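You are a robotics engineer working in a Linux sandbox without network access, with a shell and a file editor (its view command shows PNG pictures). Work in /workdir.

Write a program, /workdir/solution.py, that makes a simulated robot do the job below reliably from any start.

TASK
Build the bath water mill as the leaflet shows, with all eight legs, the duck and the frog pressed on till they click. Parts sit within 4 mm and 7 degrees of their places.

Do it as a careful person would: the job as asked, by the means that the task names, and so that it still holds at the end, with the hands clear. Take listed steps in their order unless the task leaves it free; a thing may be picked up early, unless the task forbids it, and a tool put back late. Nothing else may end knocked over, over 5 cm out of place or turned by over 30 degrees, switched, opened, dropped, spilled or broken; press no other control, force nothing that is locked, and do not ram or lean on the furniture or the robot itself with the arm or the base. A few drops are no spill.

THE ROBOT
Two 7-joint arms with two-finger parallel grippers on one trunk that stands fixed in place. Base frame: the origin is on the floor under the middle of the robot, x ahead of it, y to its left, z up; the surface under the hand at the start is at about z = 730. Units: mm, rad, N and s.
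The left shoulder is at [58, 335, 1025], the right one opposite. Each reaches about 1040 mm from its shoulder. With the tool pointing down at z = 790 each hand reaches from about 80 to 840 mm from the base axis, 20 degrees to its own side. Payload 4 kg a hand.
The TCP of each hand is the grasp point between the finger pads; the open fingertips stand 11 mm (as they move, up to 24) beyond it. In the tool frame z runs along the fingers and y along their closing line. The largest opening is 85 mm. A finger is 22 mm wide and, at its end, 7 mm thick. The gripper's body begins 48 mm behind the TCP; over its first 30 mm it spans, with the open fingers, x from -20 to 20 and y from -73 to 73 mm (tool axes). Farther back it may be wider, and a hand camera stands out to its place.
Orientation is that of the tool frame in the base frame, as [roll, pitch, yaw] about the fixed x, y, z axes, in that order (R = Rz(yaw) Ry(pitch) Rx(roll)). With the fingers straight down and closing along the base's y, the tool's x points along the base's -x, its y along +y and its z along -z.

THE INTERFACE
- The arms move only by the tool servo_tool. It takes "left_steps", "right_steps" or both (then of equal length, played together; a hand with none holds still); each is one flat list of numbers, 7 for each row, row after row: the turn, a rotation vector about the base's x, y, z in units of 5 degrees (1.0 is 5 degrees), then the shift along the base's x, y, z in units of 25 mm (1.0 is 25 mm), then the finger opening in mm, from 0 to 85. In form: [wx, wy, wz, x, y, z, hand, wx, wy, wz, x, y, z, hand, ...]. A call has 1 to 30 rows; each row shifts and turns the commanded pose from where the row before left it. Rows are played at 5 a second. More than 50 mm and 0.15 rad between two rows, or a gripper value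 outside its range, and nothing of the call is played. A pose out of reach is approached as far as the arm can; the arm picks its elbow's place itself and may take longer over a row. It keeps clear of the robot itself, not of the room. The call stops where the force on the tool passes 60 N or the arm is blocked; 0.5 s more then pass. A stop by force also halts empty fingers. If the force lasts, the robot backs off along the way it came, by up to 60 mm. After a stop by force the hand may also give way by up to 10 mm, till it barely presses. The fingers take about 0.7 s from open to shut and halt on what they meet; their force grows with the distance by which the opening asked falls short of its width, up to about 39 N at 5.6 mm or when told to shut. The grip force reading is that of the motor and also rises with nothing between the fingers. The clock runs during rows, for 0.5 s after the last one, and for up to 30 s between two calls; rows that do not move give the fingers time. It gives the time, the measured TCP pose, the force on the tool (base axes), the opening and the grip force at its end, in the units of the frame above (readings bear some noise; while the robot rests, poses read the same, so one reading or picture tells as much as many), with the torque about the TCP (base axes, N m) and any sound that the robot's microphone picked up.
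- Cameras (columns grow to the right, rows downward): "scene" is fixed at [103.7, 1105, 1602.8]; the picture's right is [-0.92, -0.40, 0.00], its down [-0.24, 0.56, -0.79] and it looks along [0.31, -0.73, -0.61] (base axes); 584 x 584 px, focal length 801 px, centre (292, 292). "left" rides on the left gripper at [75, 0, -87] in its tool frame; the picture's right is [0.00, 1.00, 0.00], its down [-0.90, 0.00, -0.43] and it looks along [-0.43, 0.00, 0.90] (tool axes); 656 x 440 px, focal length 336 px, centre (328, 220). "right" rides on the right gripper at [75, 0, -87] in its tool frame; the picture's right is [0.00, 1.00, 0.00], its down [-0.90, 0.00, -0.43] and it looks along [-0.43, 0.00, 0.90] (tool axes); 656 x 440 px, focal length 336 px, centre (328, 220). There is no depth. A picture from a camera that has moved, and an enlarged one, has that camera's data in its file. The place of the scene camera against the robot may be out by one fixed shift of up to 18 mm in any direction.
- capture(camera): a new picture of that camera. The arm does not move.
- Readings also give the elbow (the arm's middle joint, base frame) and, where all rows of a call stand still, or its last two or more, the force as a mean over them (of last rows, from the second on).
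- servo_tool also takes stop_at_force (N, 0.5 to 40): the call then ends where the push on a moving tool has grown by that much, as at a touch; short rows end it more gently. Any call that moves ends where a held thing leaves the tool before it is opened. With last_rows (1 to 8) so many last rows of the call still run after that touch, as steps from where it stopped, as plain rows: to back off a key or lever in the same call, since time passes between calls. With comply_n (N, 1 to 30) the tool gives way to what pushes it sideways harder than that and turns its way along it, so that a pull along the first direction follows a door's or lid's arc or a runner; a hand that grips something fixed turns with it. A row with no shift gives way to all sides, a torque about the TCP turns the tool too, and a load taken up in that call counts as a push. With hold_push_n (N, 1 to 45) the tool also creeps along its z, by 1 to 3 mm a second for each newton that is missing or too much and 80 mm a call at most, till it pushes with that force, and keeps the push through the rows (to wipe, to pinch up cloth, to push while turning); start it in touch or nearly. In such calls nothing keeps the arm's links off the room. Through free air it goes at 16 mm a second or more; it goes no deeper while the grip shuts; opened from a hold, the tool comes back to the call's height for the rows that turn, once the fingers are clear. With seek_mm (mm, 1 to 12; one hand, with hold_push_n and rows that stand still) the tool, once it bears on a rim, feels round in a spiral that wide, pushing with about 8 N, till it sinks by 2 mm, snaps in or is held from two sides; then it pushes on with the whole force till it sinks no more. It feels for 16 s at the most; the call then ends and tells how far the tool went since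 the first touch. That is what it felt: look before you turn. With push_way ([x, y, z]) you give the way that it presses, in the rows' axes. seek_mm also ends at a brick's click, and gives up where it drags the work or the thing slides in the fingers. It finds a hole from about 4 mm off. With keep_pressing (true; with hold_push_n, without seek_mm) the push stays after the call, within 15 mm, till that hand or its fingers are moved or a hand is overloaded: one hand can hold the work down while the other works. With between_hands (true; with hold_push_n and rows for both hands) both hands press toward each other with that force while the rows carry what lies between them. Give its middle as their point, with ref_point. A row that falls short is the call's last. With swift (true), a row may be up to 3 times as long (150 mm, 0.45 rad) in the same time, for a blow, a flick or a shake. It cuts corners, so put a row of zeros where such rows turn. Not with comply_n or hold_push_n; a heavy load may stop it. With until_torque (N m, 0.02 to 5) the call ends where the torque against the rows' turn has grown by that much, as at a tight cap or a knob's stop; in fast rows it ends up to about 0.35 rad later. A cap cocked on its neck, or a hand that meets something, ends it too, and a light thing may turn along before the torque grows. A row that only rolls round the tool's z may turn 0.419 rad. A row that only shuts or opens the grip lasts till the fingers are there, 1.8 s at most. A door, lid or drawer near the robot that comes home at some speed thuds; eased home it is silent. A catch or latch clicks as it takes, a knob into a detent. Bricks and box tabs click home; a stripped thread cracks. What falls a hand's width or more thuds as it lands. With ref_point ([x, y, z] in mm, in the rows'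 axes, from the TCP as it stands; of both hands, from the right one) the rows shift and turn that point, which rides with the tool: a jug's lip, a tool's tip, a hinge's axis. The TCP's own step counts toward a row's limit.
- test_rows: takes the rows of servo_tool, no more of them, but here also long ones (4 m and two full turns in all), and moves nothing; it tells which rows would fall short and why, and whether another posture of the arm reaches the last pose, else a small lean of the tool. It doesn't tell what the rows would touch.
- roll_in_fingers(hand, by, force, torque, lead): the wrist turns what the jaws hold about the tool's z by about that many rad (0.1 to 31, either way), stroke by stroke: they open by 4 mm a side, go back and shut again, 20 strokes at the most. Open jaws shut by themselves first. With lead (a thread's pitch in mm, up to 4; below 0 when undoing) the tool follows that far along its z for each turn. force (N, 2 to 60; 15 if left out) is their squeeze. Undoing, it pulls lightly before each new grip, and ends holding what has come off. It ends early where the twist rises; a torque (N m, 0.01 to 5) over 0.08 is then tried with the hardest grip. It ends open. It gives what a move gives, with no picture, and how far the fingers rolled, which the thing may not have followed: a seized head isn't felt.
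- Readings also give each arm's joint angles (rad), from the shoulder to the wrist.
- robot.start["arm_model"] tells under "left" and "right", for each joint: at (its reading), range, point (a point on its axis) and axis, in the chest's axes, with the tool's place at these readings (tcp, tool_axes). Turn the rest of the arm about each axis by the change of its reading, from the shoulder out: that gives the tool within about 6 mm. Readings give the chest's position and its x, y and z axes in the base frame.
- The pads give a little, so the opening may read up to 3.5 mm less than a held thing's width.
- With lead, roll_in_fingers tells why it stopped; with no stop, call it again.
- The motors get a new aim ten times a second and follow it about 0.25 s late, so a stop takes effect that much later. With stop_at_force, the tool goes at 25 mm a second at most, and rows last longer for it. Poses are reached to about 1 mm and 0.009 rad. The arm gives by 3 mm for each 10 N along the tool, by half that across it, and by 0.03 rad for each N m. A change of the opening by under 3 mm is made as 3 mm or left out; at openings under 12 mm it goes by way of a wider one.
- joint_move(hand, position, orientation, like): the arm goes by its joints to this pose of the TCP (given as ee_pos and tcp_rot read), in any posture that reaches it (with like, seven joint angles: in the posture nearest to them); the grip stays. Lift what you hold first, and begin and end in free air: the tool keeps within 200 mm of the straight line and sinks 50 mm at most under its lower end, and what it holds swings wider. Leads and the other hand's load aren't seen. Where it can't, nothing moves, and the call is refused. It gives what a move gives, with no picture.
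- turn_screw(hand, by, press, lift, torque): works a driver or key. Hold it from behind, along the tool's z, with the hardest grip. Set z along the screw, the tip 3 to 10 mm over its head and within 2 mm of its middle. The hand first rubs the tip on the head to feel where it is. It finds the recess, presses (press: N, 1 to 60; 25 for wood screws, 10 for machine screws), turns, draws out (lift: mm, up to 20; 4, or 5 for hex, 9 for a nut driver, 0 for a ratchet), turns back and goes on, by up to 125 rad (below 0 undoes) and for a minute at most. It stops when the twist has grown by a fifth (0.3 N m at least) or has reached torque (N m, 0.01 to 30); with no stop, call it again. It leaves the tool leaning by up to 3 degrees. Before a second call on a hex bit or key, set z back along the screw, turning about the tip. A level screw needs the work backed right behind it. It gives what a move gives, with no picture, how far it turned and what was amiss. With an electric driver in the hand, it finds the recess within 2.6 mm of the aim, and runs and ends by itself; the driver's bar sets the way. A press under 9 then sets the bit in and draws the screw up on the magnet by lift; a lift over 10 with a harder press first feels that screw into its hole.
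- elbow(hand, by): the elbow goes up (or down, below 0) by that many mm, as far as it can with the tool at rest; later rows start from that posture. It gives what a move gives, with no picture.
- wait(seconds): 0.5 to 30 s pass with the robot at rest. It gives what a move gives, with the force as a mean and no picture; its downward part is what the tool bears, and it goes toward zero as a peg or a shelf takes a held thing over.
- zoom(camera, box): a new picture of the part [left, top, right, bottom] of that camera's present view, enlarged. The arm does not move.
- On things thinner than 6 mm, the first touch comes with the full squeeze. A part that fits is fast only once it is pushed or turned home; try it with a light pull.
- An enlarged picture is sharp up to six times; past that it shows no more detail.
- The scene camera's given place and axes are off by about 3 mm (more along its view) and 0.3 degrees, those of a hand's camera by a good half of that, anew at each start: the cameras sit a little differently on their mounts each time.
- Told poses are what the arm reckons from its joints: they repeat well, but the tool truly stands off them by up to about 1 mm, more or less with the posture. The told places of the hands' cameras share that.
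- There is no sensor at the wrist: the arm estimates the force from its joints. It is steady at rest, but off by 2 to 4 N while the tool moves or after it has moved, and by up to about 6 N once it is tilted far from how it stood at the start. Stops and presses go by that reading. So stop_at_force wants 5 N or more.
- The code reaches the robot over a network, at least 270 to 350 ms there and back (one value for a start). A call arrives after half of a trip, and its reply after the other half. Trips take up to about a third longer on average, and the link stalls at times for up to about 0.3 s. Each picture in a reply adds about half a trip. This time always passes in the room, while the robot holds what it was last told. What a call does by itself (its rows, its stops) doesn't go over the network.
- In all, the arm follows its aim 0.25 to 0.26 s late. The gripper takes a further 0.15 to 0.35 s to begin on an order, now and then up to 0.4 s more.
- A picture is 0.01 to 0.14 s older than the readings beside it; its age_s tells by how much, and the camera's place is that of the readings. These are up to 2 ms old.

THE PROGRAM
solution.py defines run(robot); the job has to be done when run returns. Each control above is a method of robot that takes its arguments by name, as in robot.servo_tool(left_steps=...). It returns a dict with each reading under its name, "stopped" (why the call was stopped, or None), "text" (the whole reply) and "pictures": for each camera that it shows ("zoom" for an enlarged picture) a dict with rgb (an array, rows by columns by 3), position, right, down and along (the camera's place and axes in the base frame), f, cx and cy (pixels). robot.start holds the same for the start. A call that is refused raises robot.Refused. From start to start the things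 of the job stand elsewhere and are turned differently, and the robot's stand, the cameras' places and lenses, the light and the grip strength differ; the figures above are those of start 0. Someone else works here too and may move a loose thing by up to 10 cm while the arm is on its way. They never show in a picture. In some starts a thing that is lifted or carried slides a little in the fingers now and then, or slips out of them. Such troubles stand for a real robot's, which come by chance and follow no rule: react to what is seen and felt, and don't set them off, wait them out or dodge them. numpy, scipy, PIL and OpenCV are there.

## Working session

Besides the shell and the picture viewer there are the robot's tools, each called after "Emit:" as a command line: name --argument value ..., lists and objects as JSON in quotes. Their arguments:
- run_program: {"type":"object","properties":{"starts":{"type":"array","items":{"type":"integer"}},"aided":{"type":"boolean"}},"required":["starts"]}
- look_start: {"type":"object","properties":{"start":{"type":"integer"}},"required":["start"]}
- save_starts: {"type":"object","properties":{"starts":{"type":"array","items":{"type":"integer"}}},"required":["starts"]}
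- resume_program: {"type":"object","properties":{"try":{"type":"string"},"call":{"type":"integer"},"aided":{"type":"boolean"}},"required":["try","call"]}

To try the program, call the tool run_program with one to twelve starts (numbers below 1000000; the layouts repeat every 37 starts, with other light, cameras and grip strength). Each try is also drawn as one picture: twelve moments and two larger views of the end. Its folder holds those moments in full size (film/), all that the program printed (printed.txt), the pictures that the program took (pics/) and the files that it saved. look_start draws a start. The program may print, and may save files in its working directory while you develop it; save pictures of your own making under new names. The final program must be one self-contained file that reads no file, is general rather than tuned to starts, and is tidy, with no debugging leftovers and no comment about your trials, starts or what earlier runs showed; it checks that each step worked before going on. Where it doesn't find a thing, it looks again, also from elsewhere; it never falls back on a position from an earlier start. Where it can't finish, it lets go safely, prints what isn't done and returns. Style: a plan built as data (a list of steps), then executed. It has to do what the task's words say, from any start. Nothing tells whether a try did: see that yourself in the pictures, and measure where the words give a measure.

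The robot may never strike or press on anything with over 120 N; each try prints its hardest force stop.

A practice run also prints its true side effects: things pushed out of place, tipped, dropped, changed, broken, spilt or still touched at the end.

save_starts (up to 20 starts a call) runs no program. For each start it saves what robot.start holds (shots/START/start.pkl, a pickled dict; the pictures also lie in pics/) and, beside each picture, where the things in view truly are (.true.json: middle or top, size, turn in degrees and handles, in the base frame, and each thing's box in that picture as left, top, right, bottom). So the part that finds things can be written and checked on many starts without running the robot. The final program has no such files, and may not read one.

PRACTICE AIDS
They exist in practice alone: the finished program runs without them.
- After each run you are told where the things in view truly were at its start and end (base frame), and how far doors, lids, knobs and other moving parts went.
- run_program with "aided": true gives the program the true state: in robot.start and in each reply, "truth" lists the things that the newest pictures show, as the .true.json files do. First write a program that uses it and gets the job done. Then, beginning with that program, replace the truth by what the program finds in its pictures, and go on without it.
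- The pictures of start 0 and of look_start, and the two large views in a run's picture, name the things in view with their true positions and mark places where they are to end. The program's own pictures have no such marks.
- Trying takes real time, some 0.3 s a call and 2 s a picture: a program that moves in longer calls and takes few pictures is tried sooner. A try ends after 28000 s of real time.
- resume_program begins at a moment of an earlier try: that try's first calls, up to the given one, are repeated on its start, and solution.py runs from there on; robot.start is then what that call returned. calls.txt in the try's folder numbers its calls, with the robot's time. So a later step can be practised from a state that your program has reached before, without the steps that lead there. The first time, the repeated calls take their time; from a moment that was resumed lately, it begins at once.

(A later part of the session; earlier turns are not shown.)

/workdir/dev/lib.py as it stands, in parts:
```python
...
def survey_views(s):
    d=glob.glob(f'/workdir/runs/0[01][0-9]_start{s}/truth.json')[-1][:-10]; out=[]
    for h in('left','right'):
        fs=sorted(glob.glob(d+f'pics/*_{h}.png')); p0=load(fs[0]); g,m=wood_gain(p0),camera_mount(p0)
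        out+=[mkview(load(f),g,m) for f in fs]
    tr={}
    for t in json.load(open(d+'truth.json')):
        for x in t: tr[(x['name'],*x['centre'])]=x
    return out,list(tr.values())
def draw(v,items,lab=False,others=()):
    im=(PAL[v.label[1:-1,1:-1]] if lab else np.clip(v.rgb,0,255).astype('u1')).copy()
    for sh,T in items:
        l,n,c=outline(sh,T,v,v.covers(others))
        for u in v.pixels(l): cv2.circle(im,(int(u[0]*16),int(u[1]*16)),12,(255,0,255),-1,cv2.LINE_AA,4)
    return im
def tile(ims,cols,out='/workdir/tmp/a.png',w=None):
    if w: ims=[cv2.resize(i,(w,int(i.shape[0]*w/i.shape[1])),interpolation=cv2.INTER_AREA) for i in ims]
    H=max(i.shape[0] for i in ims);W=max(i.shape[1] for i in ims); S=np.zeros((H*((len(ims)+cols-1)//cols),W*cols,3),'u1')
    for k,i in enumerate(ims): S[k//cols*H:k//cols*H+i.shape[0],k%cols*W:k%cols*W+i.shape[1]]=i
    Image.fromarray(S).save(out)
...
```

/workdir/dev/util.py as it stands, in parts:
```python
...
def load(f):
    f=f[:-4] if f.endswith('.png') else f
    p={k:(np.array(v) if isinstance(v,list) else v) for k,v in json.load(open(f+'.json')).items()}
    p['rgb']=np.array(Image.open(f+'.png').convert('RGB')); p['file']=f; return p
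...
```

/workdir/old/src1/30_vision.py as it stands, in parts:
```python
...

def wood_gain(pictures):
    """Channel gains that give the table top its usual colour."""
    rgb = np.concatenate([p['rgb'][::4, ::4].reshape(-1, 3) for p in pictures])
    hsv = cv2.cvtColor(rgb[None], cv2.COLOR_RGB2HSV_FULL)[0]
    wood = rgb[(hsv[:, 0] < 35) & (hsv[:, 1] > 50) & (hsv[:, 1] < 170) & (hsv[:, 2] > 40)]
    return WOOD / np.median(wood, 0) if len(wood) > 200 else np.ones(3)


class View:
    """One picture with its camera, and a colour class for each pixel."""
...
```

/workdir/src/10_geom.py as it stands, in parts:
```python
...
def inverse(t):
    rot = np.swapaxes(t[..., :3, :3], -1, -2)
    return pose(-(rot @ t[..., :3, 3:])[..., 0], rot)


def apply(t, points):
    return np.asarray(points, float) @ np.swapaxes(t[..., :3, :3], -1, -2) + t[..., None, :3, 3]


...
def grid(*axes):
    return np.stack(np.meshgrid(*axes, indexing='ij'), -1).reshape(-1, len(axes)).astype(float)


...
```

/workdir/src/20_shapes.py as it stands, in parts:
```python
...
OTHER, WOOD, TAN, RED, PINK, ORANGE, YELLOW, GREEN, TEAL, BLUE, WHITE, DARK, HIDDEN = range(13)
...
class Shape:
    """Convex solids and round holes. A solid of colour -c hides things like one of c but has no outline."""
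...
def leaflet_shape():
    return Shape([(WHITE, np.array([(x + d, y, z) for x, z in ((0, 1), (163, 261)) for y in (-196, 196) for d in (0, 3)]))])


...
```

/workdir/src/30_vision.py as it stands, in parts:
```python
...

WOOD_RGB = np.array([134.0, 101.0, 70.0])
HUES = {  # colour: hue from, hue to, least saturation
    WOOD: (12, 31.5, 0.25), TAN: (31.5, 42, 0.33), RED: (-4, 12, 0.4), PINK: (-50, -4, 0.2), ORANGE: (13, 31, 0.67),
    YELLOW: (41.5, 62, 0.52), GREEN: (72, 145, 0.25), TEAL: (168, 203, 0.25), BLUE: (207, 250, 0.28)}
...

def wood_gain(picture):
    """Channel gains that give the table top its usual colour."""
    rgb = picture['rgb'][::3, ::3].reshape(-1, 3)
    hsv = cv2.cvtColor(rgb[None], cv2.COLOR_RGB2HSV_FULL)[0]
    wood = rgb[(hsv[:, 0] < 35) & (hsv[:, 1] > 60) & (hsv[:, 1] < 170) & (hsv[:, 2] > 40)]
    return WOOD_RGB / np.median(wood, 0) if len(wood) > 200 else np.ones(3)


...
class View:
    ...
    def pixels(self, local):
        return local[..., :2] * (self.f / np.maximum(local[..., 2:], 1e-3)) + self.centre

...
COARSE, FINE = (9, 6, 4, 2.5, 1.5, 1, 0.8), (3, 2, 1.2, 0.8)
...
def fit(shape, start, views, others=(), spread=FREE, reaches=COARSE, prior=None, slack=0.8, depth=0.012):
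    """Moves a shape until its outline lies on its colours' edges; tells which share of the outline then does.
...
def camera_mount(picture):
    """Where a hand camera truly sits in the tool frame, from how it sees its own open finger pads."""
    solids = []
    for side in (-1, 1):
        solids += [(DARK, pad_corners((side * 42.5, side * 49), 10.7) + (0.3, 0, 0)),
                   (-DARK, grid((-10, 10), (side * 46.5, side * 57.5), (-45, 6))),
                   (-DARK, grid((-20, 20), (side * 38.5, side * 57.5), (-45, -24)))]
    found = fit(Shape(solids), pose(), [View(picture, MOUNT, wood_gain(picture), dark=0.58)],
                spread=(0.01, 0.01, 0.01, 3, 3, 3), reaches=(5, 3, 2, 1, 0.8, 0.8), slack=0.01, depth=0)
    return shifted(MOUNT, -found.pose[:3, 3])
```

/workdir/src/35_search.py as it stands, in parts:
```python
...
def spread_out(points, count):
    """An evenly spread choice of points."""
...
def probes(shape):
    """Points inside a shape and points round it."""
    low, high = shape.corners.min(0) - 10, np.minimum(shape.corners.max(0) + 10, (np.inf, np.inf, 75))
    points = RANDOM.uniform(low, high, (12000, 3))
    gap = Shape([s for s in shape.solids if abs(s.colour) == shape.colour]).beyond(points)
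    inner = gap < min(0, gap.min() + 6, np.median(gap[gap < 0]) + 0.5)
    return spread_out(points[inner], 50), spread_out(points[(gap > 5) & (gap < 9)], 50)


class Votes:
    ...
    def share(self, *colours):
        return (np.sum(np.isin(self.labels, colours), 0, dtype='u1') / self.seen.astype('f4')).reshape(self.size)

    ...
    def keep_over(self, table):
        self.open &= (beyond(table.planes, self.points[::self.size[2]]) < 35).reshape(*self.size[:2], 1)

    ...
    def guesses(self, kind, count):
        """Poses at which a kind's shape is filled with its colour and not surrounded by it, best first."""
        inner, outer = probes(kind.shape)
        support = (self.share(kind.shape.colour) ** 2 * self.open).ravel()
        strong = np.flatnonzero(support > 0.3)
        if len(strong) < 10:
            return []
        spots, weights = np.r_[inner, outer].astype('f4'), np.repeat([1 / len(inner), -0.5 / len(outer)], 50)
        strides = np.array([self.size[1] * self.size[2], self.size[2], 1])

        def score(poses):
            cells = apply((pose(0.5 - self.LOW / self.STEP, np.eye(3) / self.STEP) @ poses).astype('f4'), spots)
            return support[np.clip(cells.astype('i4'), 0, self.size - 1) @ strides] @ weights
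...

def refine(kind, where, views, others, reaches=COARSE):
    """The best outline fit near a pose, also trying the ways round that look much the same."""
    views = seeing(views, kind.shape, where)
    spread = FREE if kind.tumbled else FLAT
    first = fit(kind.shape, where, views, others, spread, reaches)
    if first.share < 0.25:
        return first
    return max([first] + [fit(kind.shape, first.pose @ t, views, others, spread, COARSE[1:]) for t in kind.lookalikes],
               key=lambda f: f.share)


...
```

View /workdir/tmp/a.png

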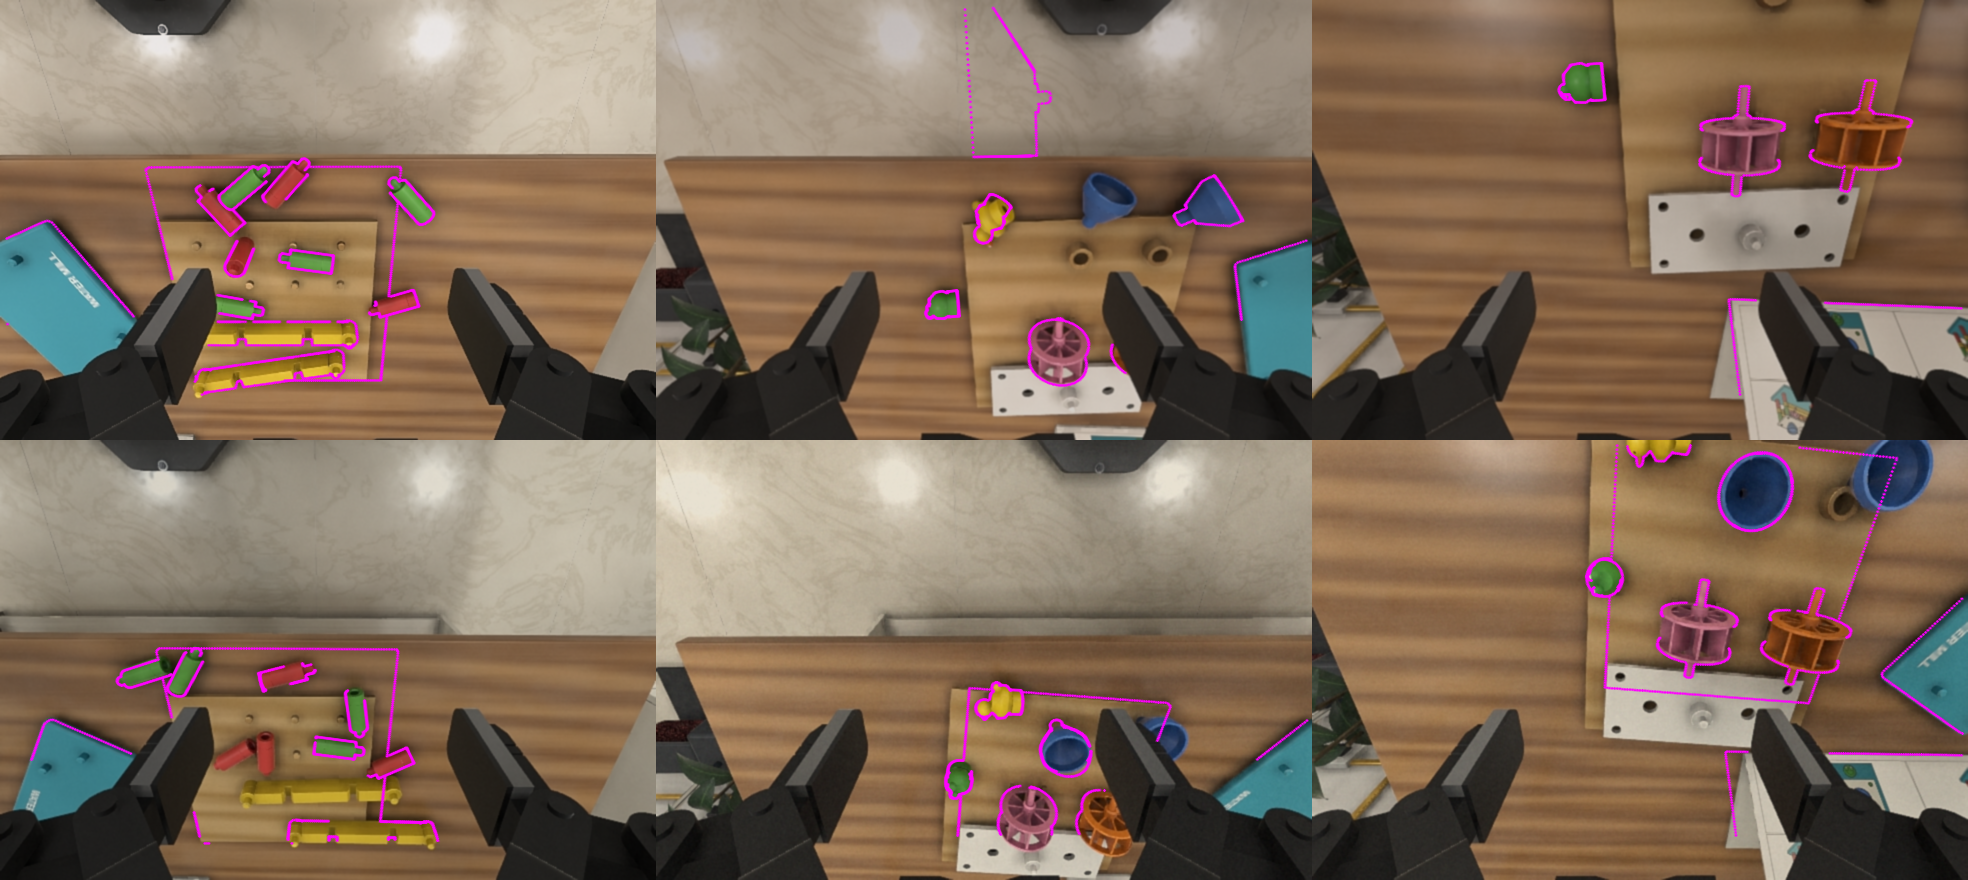

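```bash
cd /workdir/dev; cat > t3.py <<'E'
from lib import *
ims=[]
for s in (0,2,4,5,7,8):
    views,truth=survey_views(s)
    P=grid(np.arange(230,900,2),np.arange(-560,640,2),[736]); sh=(335,600)
    rgb=[];lab=[]
    for v in views:
        uv=v.pixels(apply(inverse(v.camera),P)).astype('f4').reshape(*sh,2)
        c=cv2.remap(v.rgb,uv[...,0],uv[...,1],cv2.INTER_LINEAR); l=v.at(P).reshape(sh)
        c[~np.isin(l,GROUND)]=np.nan; rgb.append(c); lab.append(l)
    lab=np.array(lab)
    import warnings; warnings.simplefilter('ignore')
    m=np.nan_to_num(np.nanmedian(rgb,0)).astype('f4'); h=cv2.cvtColor(m/255,cv2.COLOR_RGB2HSV)[...,0]
    ims.append(cv2.applyColorMap(np.clip((h-20)*255/20,0,255).astype('u1'),cv2.COLORMAP_JET)[...,::-1])
tile(ims,3)
E
python t3.py
```

```text
(no output)
```

View /workdir/tmp/a.png

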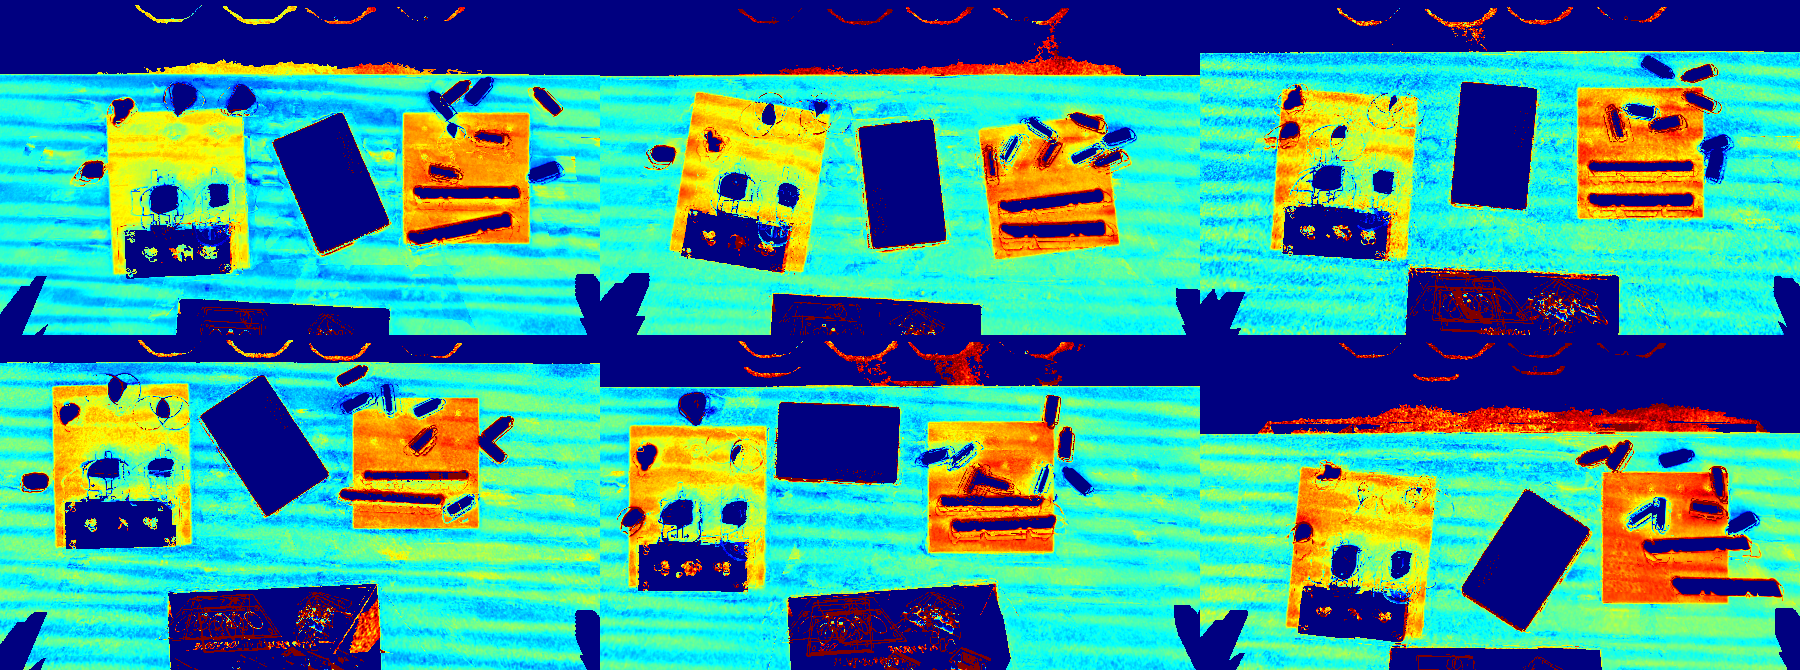

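```bash
cd /workdir; python - <<'E'
import re
def sub(f,a,b):
    s=open(f).read(); assert a in s,(f,a); open(f,'w').write(s.replace(a,b))
sub('src/20_shapes.py','''    return Shape([(WHITE, np.array([(x + d, y, z) for x, z in ((0, 1), (163, 261)) for y in (-196, 196) for d in (0, 3)]))])''',
'''    sheet = [(x + d, y, z) for x, z in ((0, 1), (163, 261)) for y in (-196, 196) for d in (0, 3)]
    behind = [(x, side * y, z) for x, y, z in ((4, 195, 1), (167, 195, 261), (400, 380, 0)) for side in (-1, 1)]
    return Shape([(WHITE, np.array(sheet, float)), (-HIDDEN, np.array(behind, float))])''')
sub('src/30_vision.py','''def wood_gain(picture):
    """Channel gains that give the table top its usual colour."""
    rgb = picture['rgb'][::3, ::3].reshape(-1, 3)
    hsv = cv2.cvtColor(rgb[None], cv2.COLOR_RGB2HSV_FULL)[0]
    wood = rgb[(hsv[:, 0] < 35) & (hsv[:, 1] > 60) & (hsv[:, 1] < 170) & (hsv[:, 2] > 40)]
    return WOOD_RGB / np.median(wood, 0) if len(wood) > 200 else np.ones(3)
''','''def wood_gain(pictures):
    """Channel gains that give the table top its usual colour."""
    rgb = np.concatenate([cv2.blur(p['rgb'], (5, 5))[::4, ::4].reshape(-1, 3) for p in pictures]).astype('f4')
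    h, s, v = cv2.cvtColor(rgb[None] / 255, cv2.COLOR_RGB2HSV)[0].T
    wood = (h > 10) & (h < 48) & (s > 0.25) & (s < 0.67) & (v > 0.15)
    if wood.sum() < 200:
        return np.ones(3)
    return WOOD_RGB / rgb[wood & (h < np.percentile(h[wood], 70))].mean(0)
''')
sub('src/30_vision.py','wood_gain(picture), dark','wood_gain([picture]), dark')
sub('src/30_vision.py','WOOD_RGB = np.array([134.0, 101.0, 70.0])','WOOD_RGB = np.array([132.0, 98.0, 69.0])')
sub('src/30_vision.py','WOOD: (12, 31.5, 0.25), TAN: (31.5, 42, 0.33)','WOOD: (12, 31, 0.25), TAN: (31, 42, 0.33)')
sub('src/35_search.py','''    return spread_out(points[inner], 50), spread_out(points[(gap > 5) & (gap < 9)], 50)''',
'''    outer = (gap > 5) & (gap < 9)
    if shape.colour == TAN:
        inner, outer = (m & (np.abs(points[:, 2] - 6) < 2) for m in (gap < 0, outer))
    return spread_out(points[inner], 50), spread_out(points[outer], 50)''')
sub('src/35_search.py',"(12000, 3))","(30000 if shape.reach > 100 else 8000, 3))")
sub('src/35_search.py',"< 35).reshape","< 8).reshape")
sub('src/35_search.py','''        support = (self.share(kind.shape.colour) ** 2 * self.open).ravel()
''','''        support = self.share(kind.shape.colour) ** 2
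        if kind.shape.colour == TAN:
            support = ndimage.uniform_filter(self.share(TAN) - self.share(WOOD), (3, 3, 1))
        support = (support * self.open).ravel()
''')
sub('src/35_search.py','''    first = fit(kind.shape, where, views, others, spread, reaches)
    if first.share < 0.25:
        return first
    return max([first] + [fit(kind.shape, first.pose @ t, views, others, spread, COARSE[1:]) for t in kind.lookalikes],
               key=lambda f: f.share)
''','''    fits = [fit(kind.shape, where, views, others, spread, reaches)]
    if fits[0].share > 0.25:
        fits += [fit(kind.shape, fits[0].pose @ t, views, others, spread, COARSE[1:]) for t in kind.lookalikes]
    return max((f._replace(share=f.share - oddness(kind.shape, f.pose)) for f in fits), key=lambda f: f.share)
''')
sub('src/35_search.py','''def refine(''','''def oddness(shape, where):
    """A penalty for poses that are sunk into the table or upside down."""
    return 0.04 * max(0, TABLE - 2.5 - apply(where, shape.corners)[:, 2].min()) + 0.06 * (where[2, 2] < -0.8 < shape.reach - 50 < 0)


def refine(''')
sub('src/35_search.py',"0.06 * (where[2, 2] < -0.8 < shape.reach - 50 < 0)","0.06 * (where[2, 2] < -0.8)")
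sub('dev/lib.py',"g,m=wood_gain(p0),camera_mount(p0)","g,m=wood_gain([load(f) for f in fs]),camera_mount(p0)")
E
cd dev; python t2.py 0 8 1 2 3 4 5 6 7
```

```text
0 votes 0.8 all 9.6 edge 382.0 leaflet:0.76 0.3s | base:0.92 e1.2 y0.1 0.6s | wheel b:0.65 0.5s | leg boa:0.81 0.4s | deck:0.94 e270.4 0.3s | orange :0.81 e2.3 0.6s | pink wh:0.63 e1.5 0.7s | beam:0.85 e1.9 0.5s | beam:0.75 e1.8 1.0s | hopper:0.72 e1.4 0.5s | hopper:NONE | duck:0.88 0.4s | red leg:0.85 e1.4 0.2s | red leg:0.85 e1.8 0.2s | red leg:0.80 e0.7 0.2s | red leg:0.89 e1.0 0.2s | green l:0.85 e1.2 0.3s | green l:0.91 e1.5 0.2s | green l:0.92 e1.2 0.2s | green l:0.91 e0.8 0.2s | frog:0.84 0.8s
8 votes 0.8 all 12.3 edge 430.0 leaflet:0.73 0.3s | base:0.90 e1.5 y-0.1 0.7s | wheel b:0.65 0.8s | leg boa:0.80 0.5s | deck:NONE | orange :0.83 e1.8 0.4s | pink wh:0.72 e3.2 0.7s | beam:0.88 e1.0 0.4s | beam:0.89 e1.0 0.8s | hopper:0.75 e1.7 0.5s | hopper:0.63 e8.5 0.5s | duck:0.84 0.2s | red leg:0.88 e0.7 0.2s | red leg:0.89 e0.7 0.5s | red leg:0.88 e0.7 0.3s | red leg:0.89 e0.7 0.2s | green l:0.91 e1.0 0.2s | green l:0.90 e0.8 0.2s | green l:0.83 e1.4 0.4s | green l:0.80 e1.5 0.2s | frog:0.71 3.1s
1 votes 0.8 all 12.8 edge 382.0 leaflet:0.62 0.3s | base:0.94 e1.5 y0.4 0.6s | wheel b:0.64 0.4s | leg boa:0.75 0.4s | deck:NONE | orange :0.85 e1.6 0.3s | pink wh:0.74 e2.1 0.7s | beam:0.78 e2.2 1.1s | beam:0.70 e2.1 1.3s | hopper:0.75 e1.9 0.4s | hopper:0.75 e1.7 0.4s | duck:0.82 0.6s | red leg:0.86 e2.8 0.3s | red leg:0.88 e1.9 0.2s | red leg:0.88 e2.2 0.3s | red leg:0.92 e2.4 0.2s | green l:0.88 e2.3 0.3s | green l:0.84 e2.5 0.3s | green l:0.88 e2.6 0.2s | green l:0.86 e2.3 0.3s | frog:0.77 2.8s
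2 votes 0.8 all 11.3 edge 382.0 leaflet:0.71 0.3s | base:0.97 e2.5 y-0.4 0.6s | wheel b:0.60 0.5s | leg boa:0.73 0.4s | deck:0.94 e313.4 0.3s | orange :0.80 e2.5 0.3s | pink wh:0.70 e3.3 0.6s | beam:0.81 e1.5 0.7s | beam:0.78 e2.0 1.1s | hopper:0.86 e3.7 0.2s | hopper:0.87 e3.2 0.2s | duck:0.89 0.4s | red leg:0.82 e1.3 0.3s | red leg:0.84 e1.5 0.4s | red leg:0.80 e1.4 0.4s | red leg:0.86 e1.9 0.2s | green l:0.92 e1.0 0.3s | green l:0.82 e1.6 0.3s | green l:0.92 e1.4 0.2s | green l:0.84 e1.0 0.2s | frog:0.80 2.4s
3 votes 0.7 all 14.1 edge 286.0 leaflet:0.68 0.4s | base:0.94 e1.7 y-0.4 0.6s | wheel b:0.65 0.6s | leg boa:0.68 0.4s | deck:NONE | orange :0.82 e2.7 0.7s | pink wh:0.78 e2.0 0.7s | beam:0.79 e1.1 1.1s | beam:0.78 e3.2 1.2s | hopper:0.80 e2.6 0.4s | hopper:0.76 e4.7 0.5s | duck:0.92 e2.1 0.2s | red leg:0.87 e0.9 0.4s | red leg:0.79 e0.9 0.7s | red leg:0.66 e3.1 0.6s | red leg:0.76 e1.5 0.5s | green l:0.92 e1.6 0.2s | green l:0.91 e2.2 0.2s | green l:0.91 e2.0 0.3s | green l:0.86 e1.9 0.2s | frog:0.76 2.5s
4 votes 0.8 all 12.5 edge 334.0 leaflet:NONE | base:0.96 e1.2 y-0.2 0.6s | wheel b:0.45 1.1s | leg boa:0.30 1.0s | deck:NONE | orange :0.87 e2.4 0.2s | pink wh:0.68 e2.9 0.7s | beam:0.85 e1.3 0.3s | beam:0.77 e1.0 1.2s | hopper:0.77 e1.7 0.4s | hopper:0.76 e1.8 0.4s | duck:0.88 0.4s | red leg:0.92 e0.8 0.2s | red leg:0.96 e1.0 0.2s | red leg:0.91 e0.8 0.4s | red leg:0.95 e1.1 0.2s | green l:0.88 e1.0 0.2s | green l:0.88 e0.4 0.2s | green l:0.94 e0.6 0.2s | green l:0.91 e0.8 0.2s | frog:0.75 2.3s
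5 votes 0.8 all 11.6 edge 286.0 leaflet:0.68 0.3s | base:0.87 e1.4 y-0.4 0.6s | wheel board:NONE | leg boa:0.81 0.5s | deck:NONE | orange :0.77 e1.4 0.6s | pink wh:0.57 e1.6 0.6s | beam:0.77 e1.3 1.2s | beam:0.76 e2.6 1.1s | hopper:0.79 e4.7 0.4s | hopper:0.83 e3.3 0.2s | duck:0.64 0.4s | red leg:0.91 e0.5 0.2s | red leg:0.94 e0.6 0.2s | red leg:0.93 e1.2 0.2s | red leg:0.85 e1.1 0.3s | green l:0.88 e1.2 0.3s | green l:0.92 e0.8 0.3s | green l:0.81 e0.6 0.2s | green l:0.86 e0.4 0.3s | frog:0.86 1.3s
6 votes 0.8 all 11.6 edge 322.0 leaflet:0.69 0.3s | base:0.95 e1.8 y0.4 0.6s | wheel b:0.63 0.5s | leg boa:0.77 0.4s | deck:NONE | orange :0.75 e2.4 0.8s | pink wh:0.69 e2.9 0.8s | beam:0.83 e1.0 0.4s | beam:0.70 e1.3 1.2s | hopper:NONE | hopper:NONE | duck:NONE | red leg:0.88 e0.4 0.2s | red leg:0.85 e0.9 0.2s | red leg:0.87 e0.7 0.2s | red leg:0.87 e0.8 0.2s | green l:0.92 e0.7 0.2s | green l:0.88 e0.9 0.3s | green l:0.90 e0.7 0.2s | green l:0.87 e0.4 0.2s | frog:0.76 2.6s
7 votes 0.8 all 13.1 edge 334.0 leaflet:0.69 0.6s | base:0.97 e1.5 y0.2 0.5s | wheel b:0.66 0.5s | leg boa:0.81 0.5s | deck:NONE | orange :0.80 e1.1 0.8s | pink wh:0.65 e1.2 0.7s | beam:0.71 e1.8 1.1s | beam:0.69 e1.4 1.2s | hopper:0.81 e2.1 0.4s | hopper:0.63 e37.6 0.4s | duck:0.51 0.4s | red leg:0.83 e2.2 0.3s | red leg:0.89 e1.3 0.3s | red leg:0.88 e1.6 0.3s | red leg:0.86 e1.3 0.3s | green l:0.89 e1.7 0.3s | green l:0.95 e1.3 0.2s | green l:0.75 e2.2 0.7s | green l:0.88 e1.1 0.3s | frog:0.74 1.9s
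```

View /workdir/tmp/a.png

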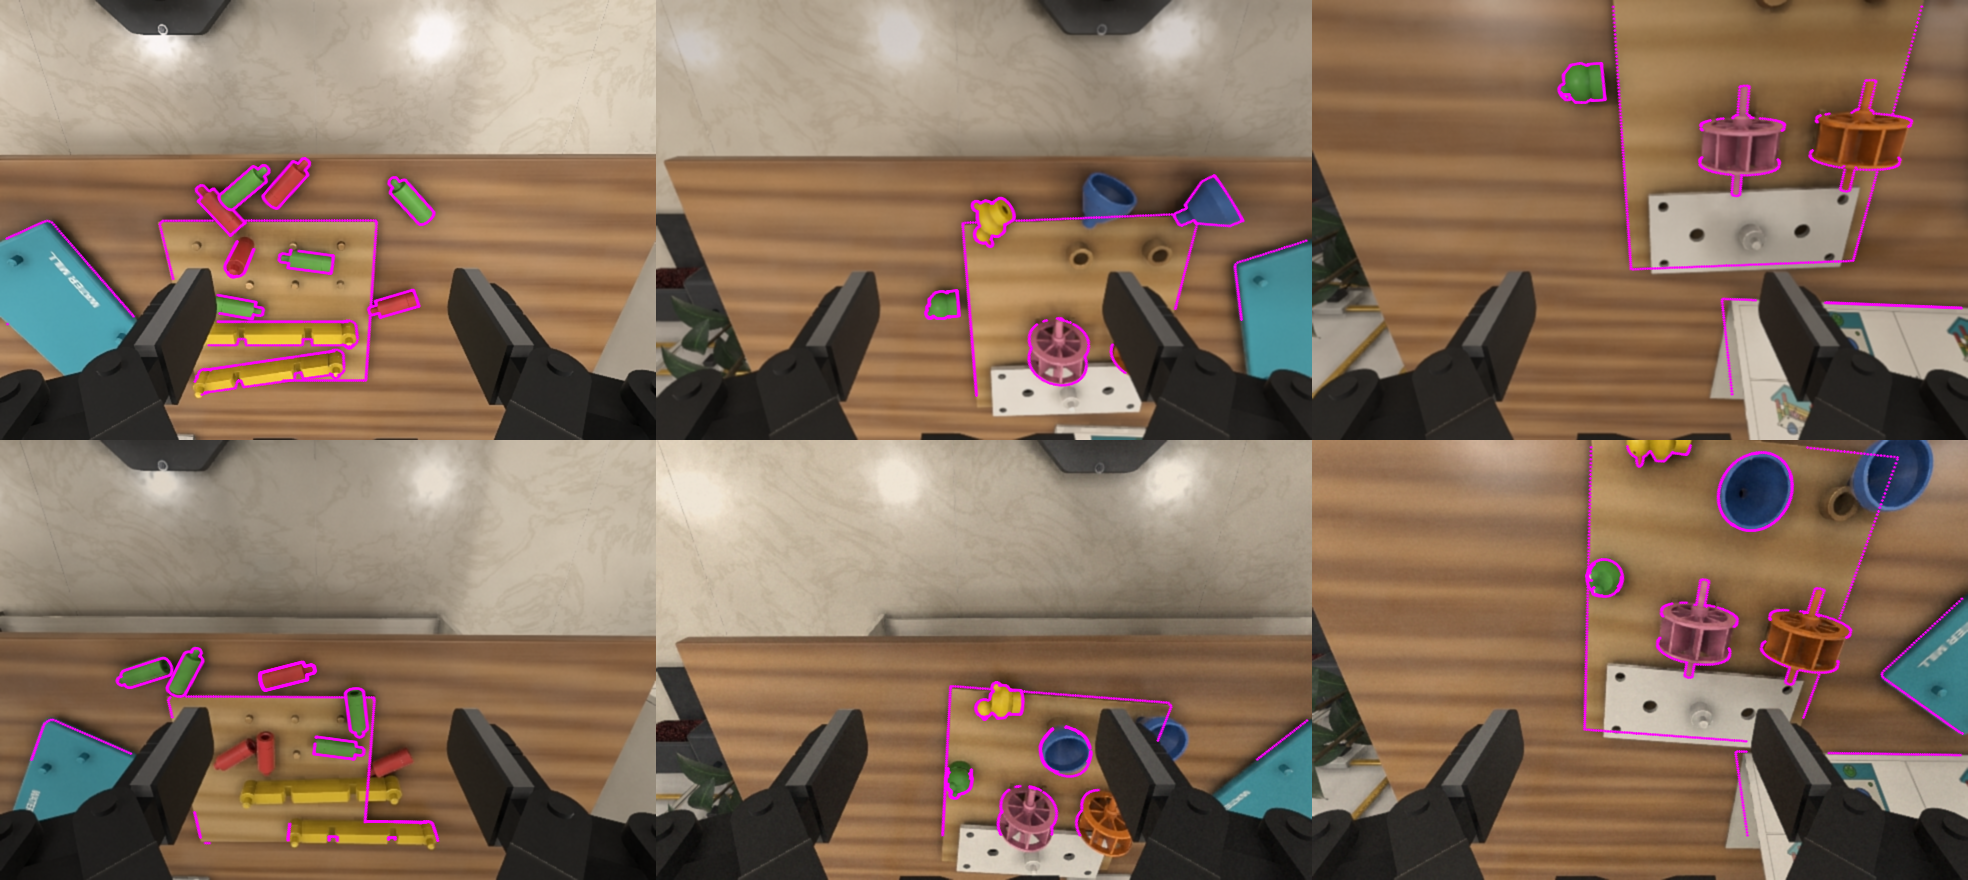

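```bash
cd /workdir/dev; sed -i 's/inner = gap < min(0, gap.min() + 6, np.median(gap\[gap < 0\]) + 0.5)/inner = gap < np.median(gap[gap < 0]) \/ 2/' ../src/35_search.py; cat > t3.py <<'E'
from lib import *
ims=[]
for s,ks in ((8,(1,2,3,7)),(6,(5,6,7,8)),(4,(4,8,9,6))):
    views,truth=survey_views(s); ims+=[draw(views[k],[],lab=True) for k in ks]
tile(ims,4,w=480)
E
python t3.py
```

```text
(no output)
```

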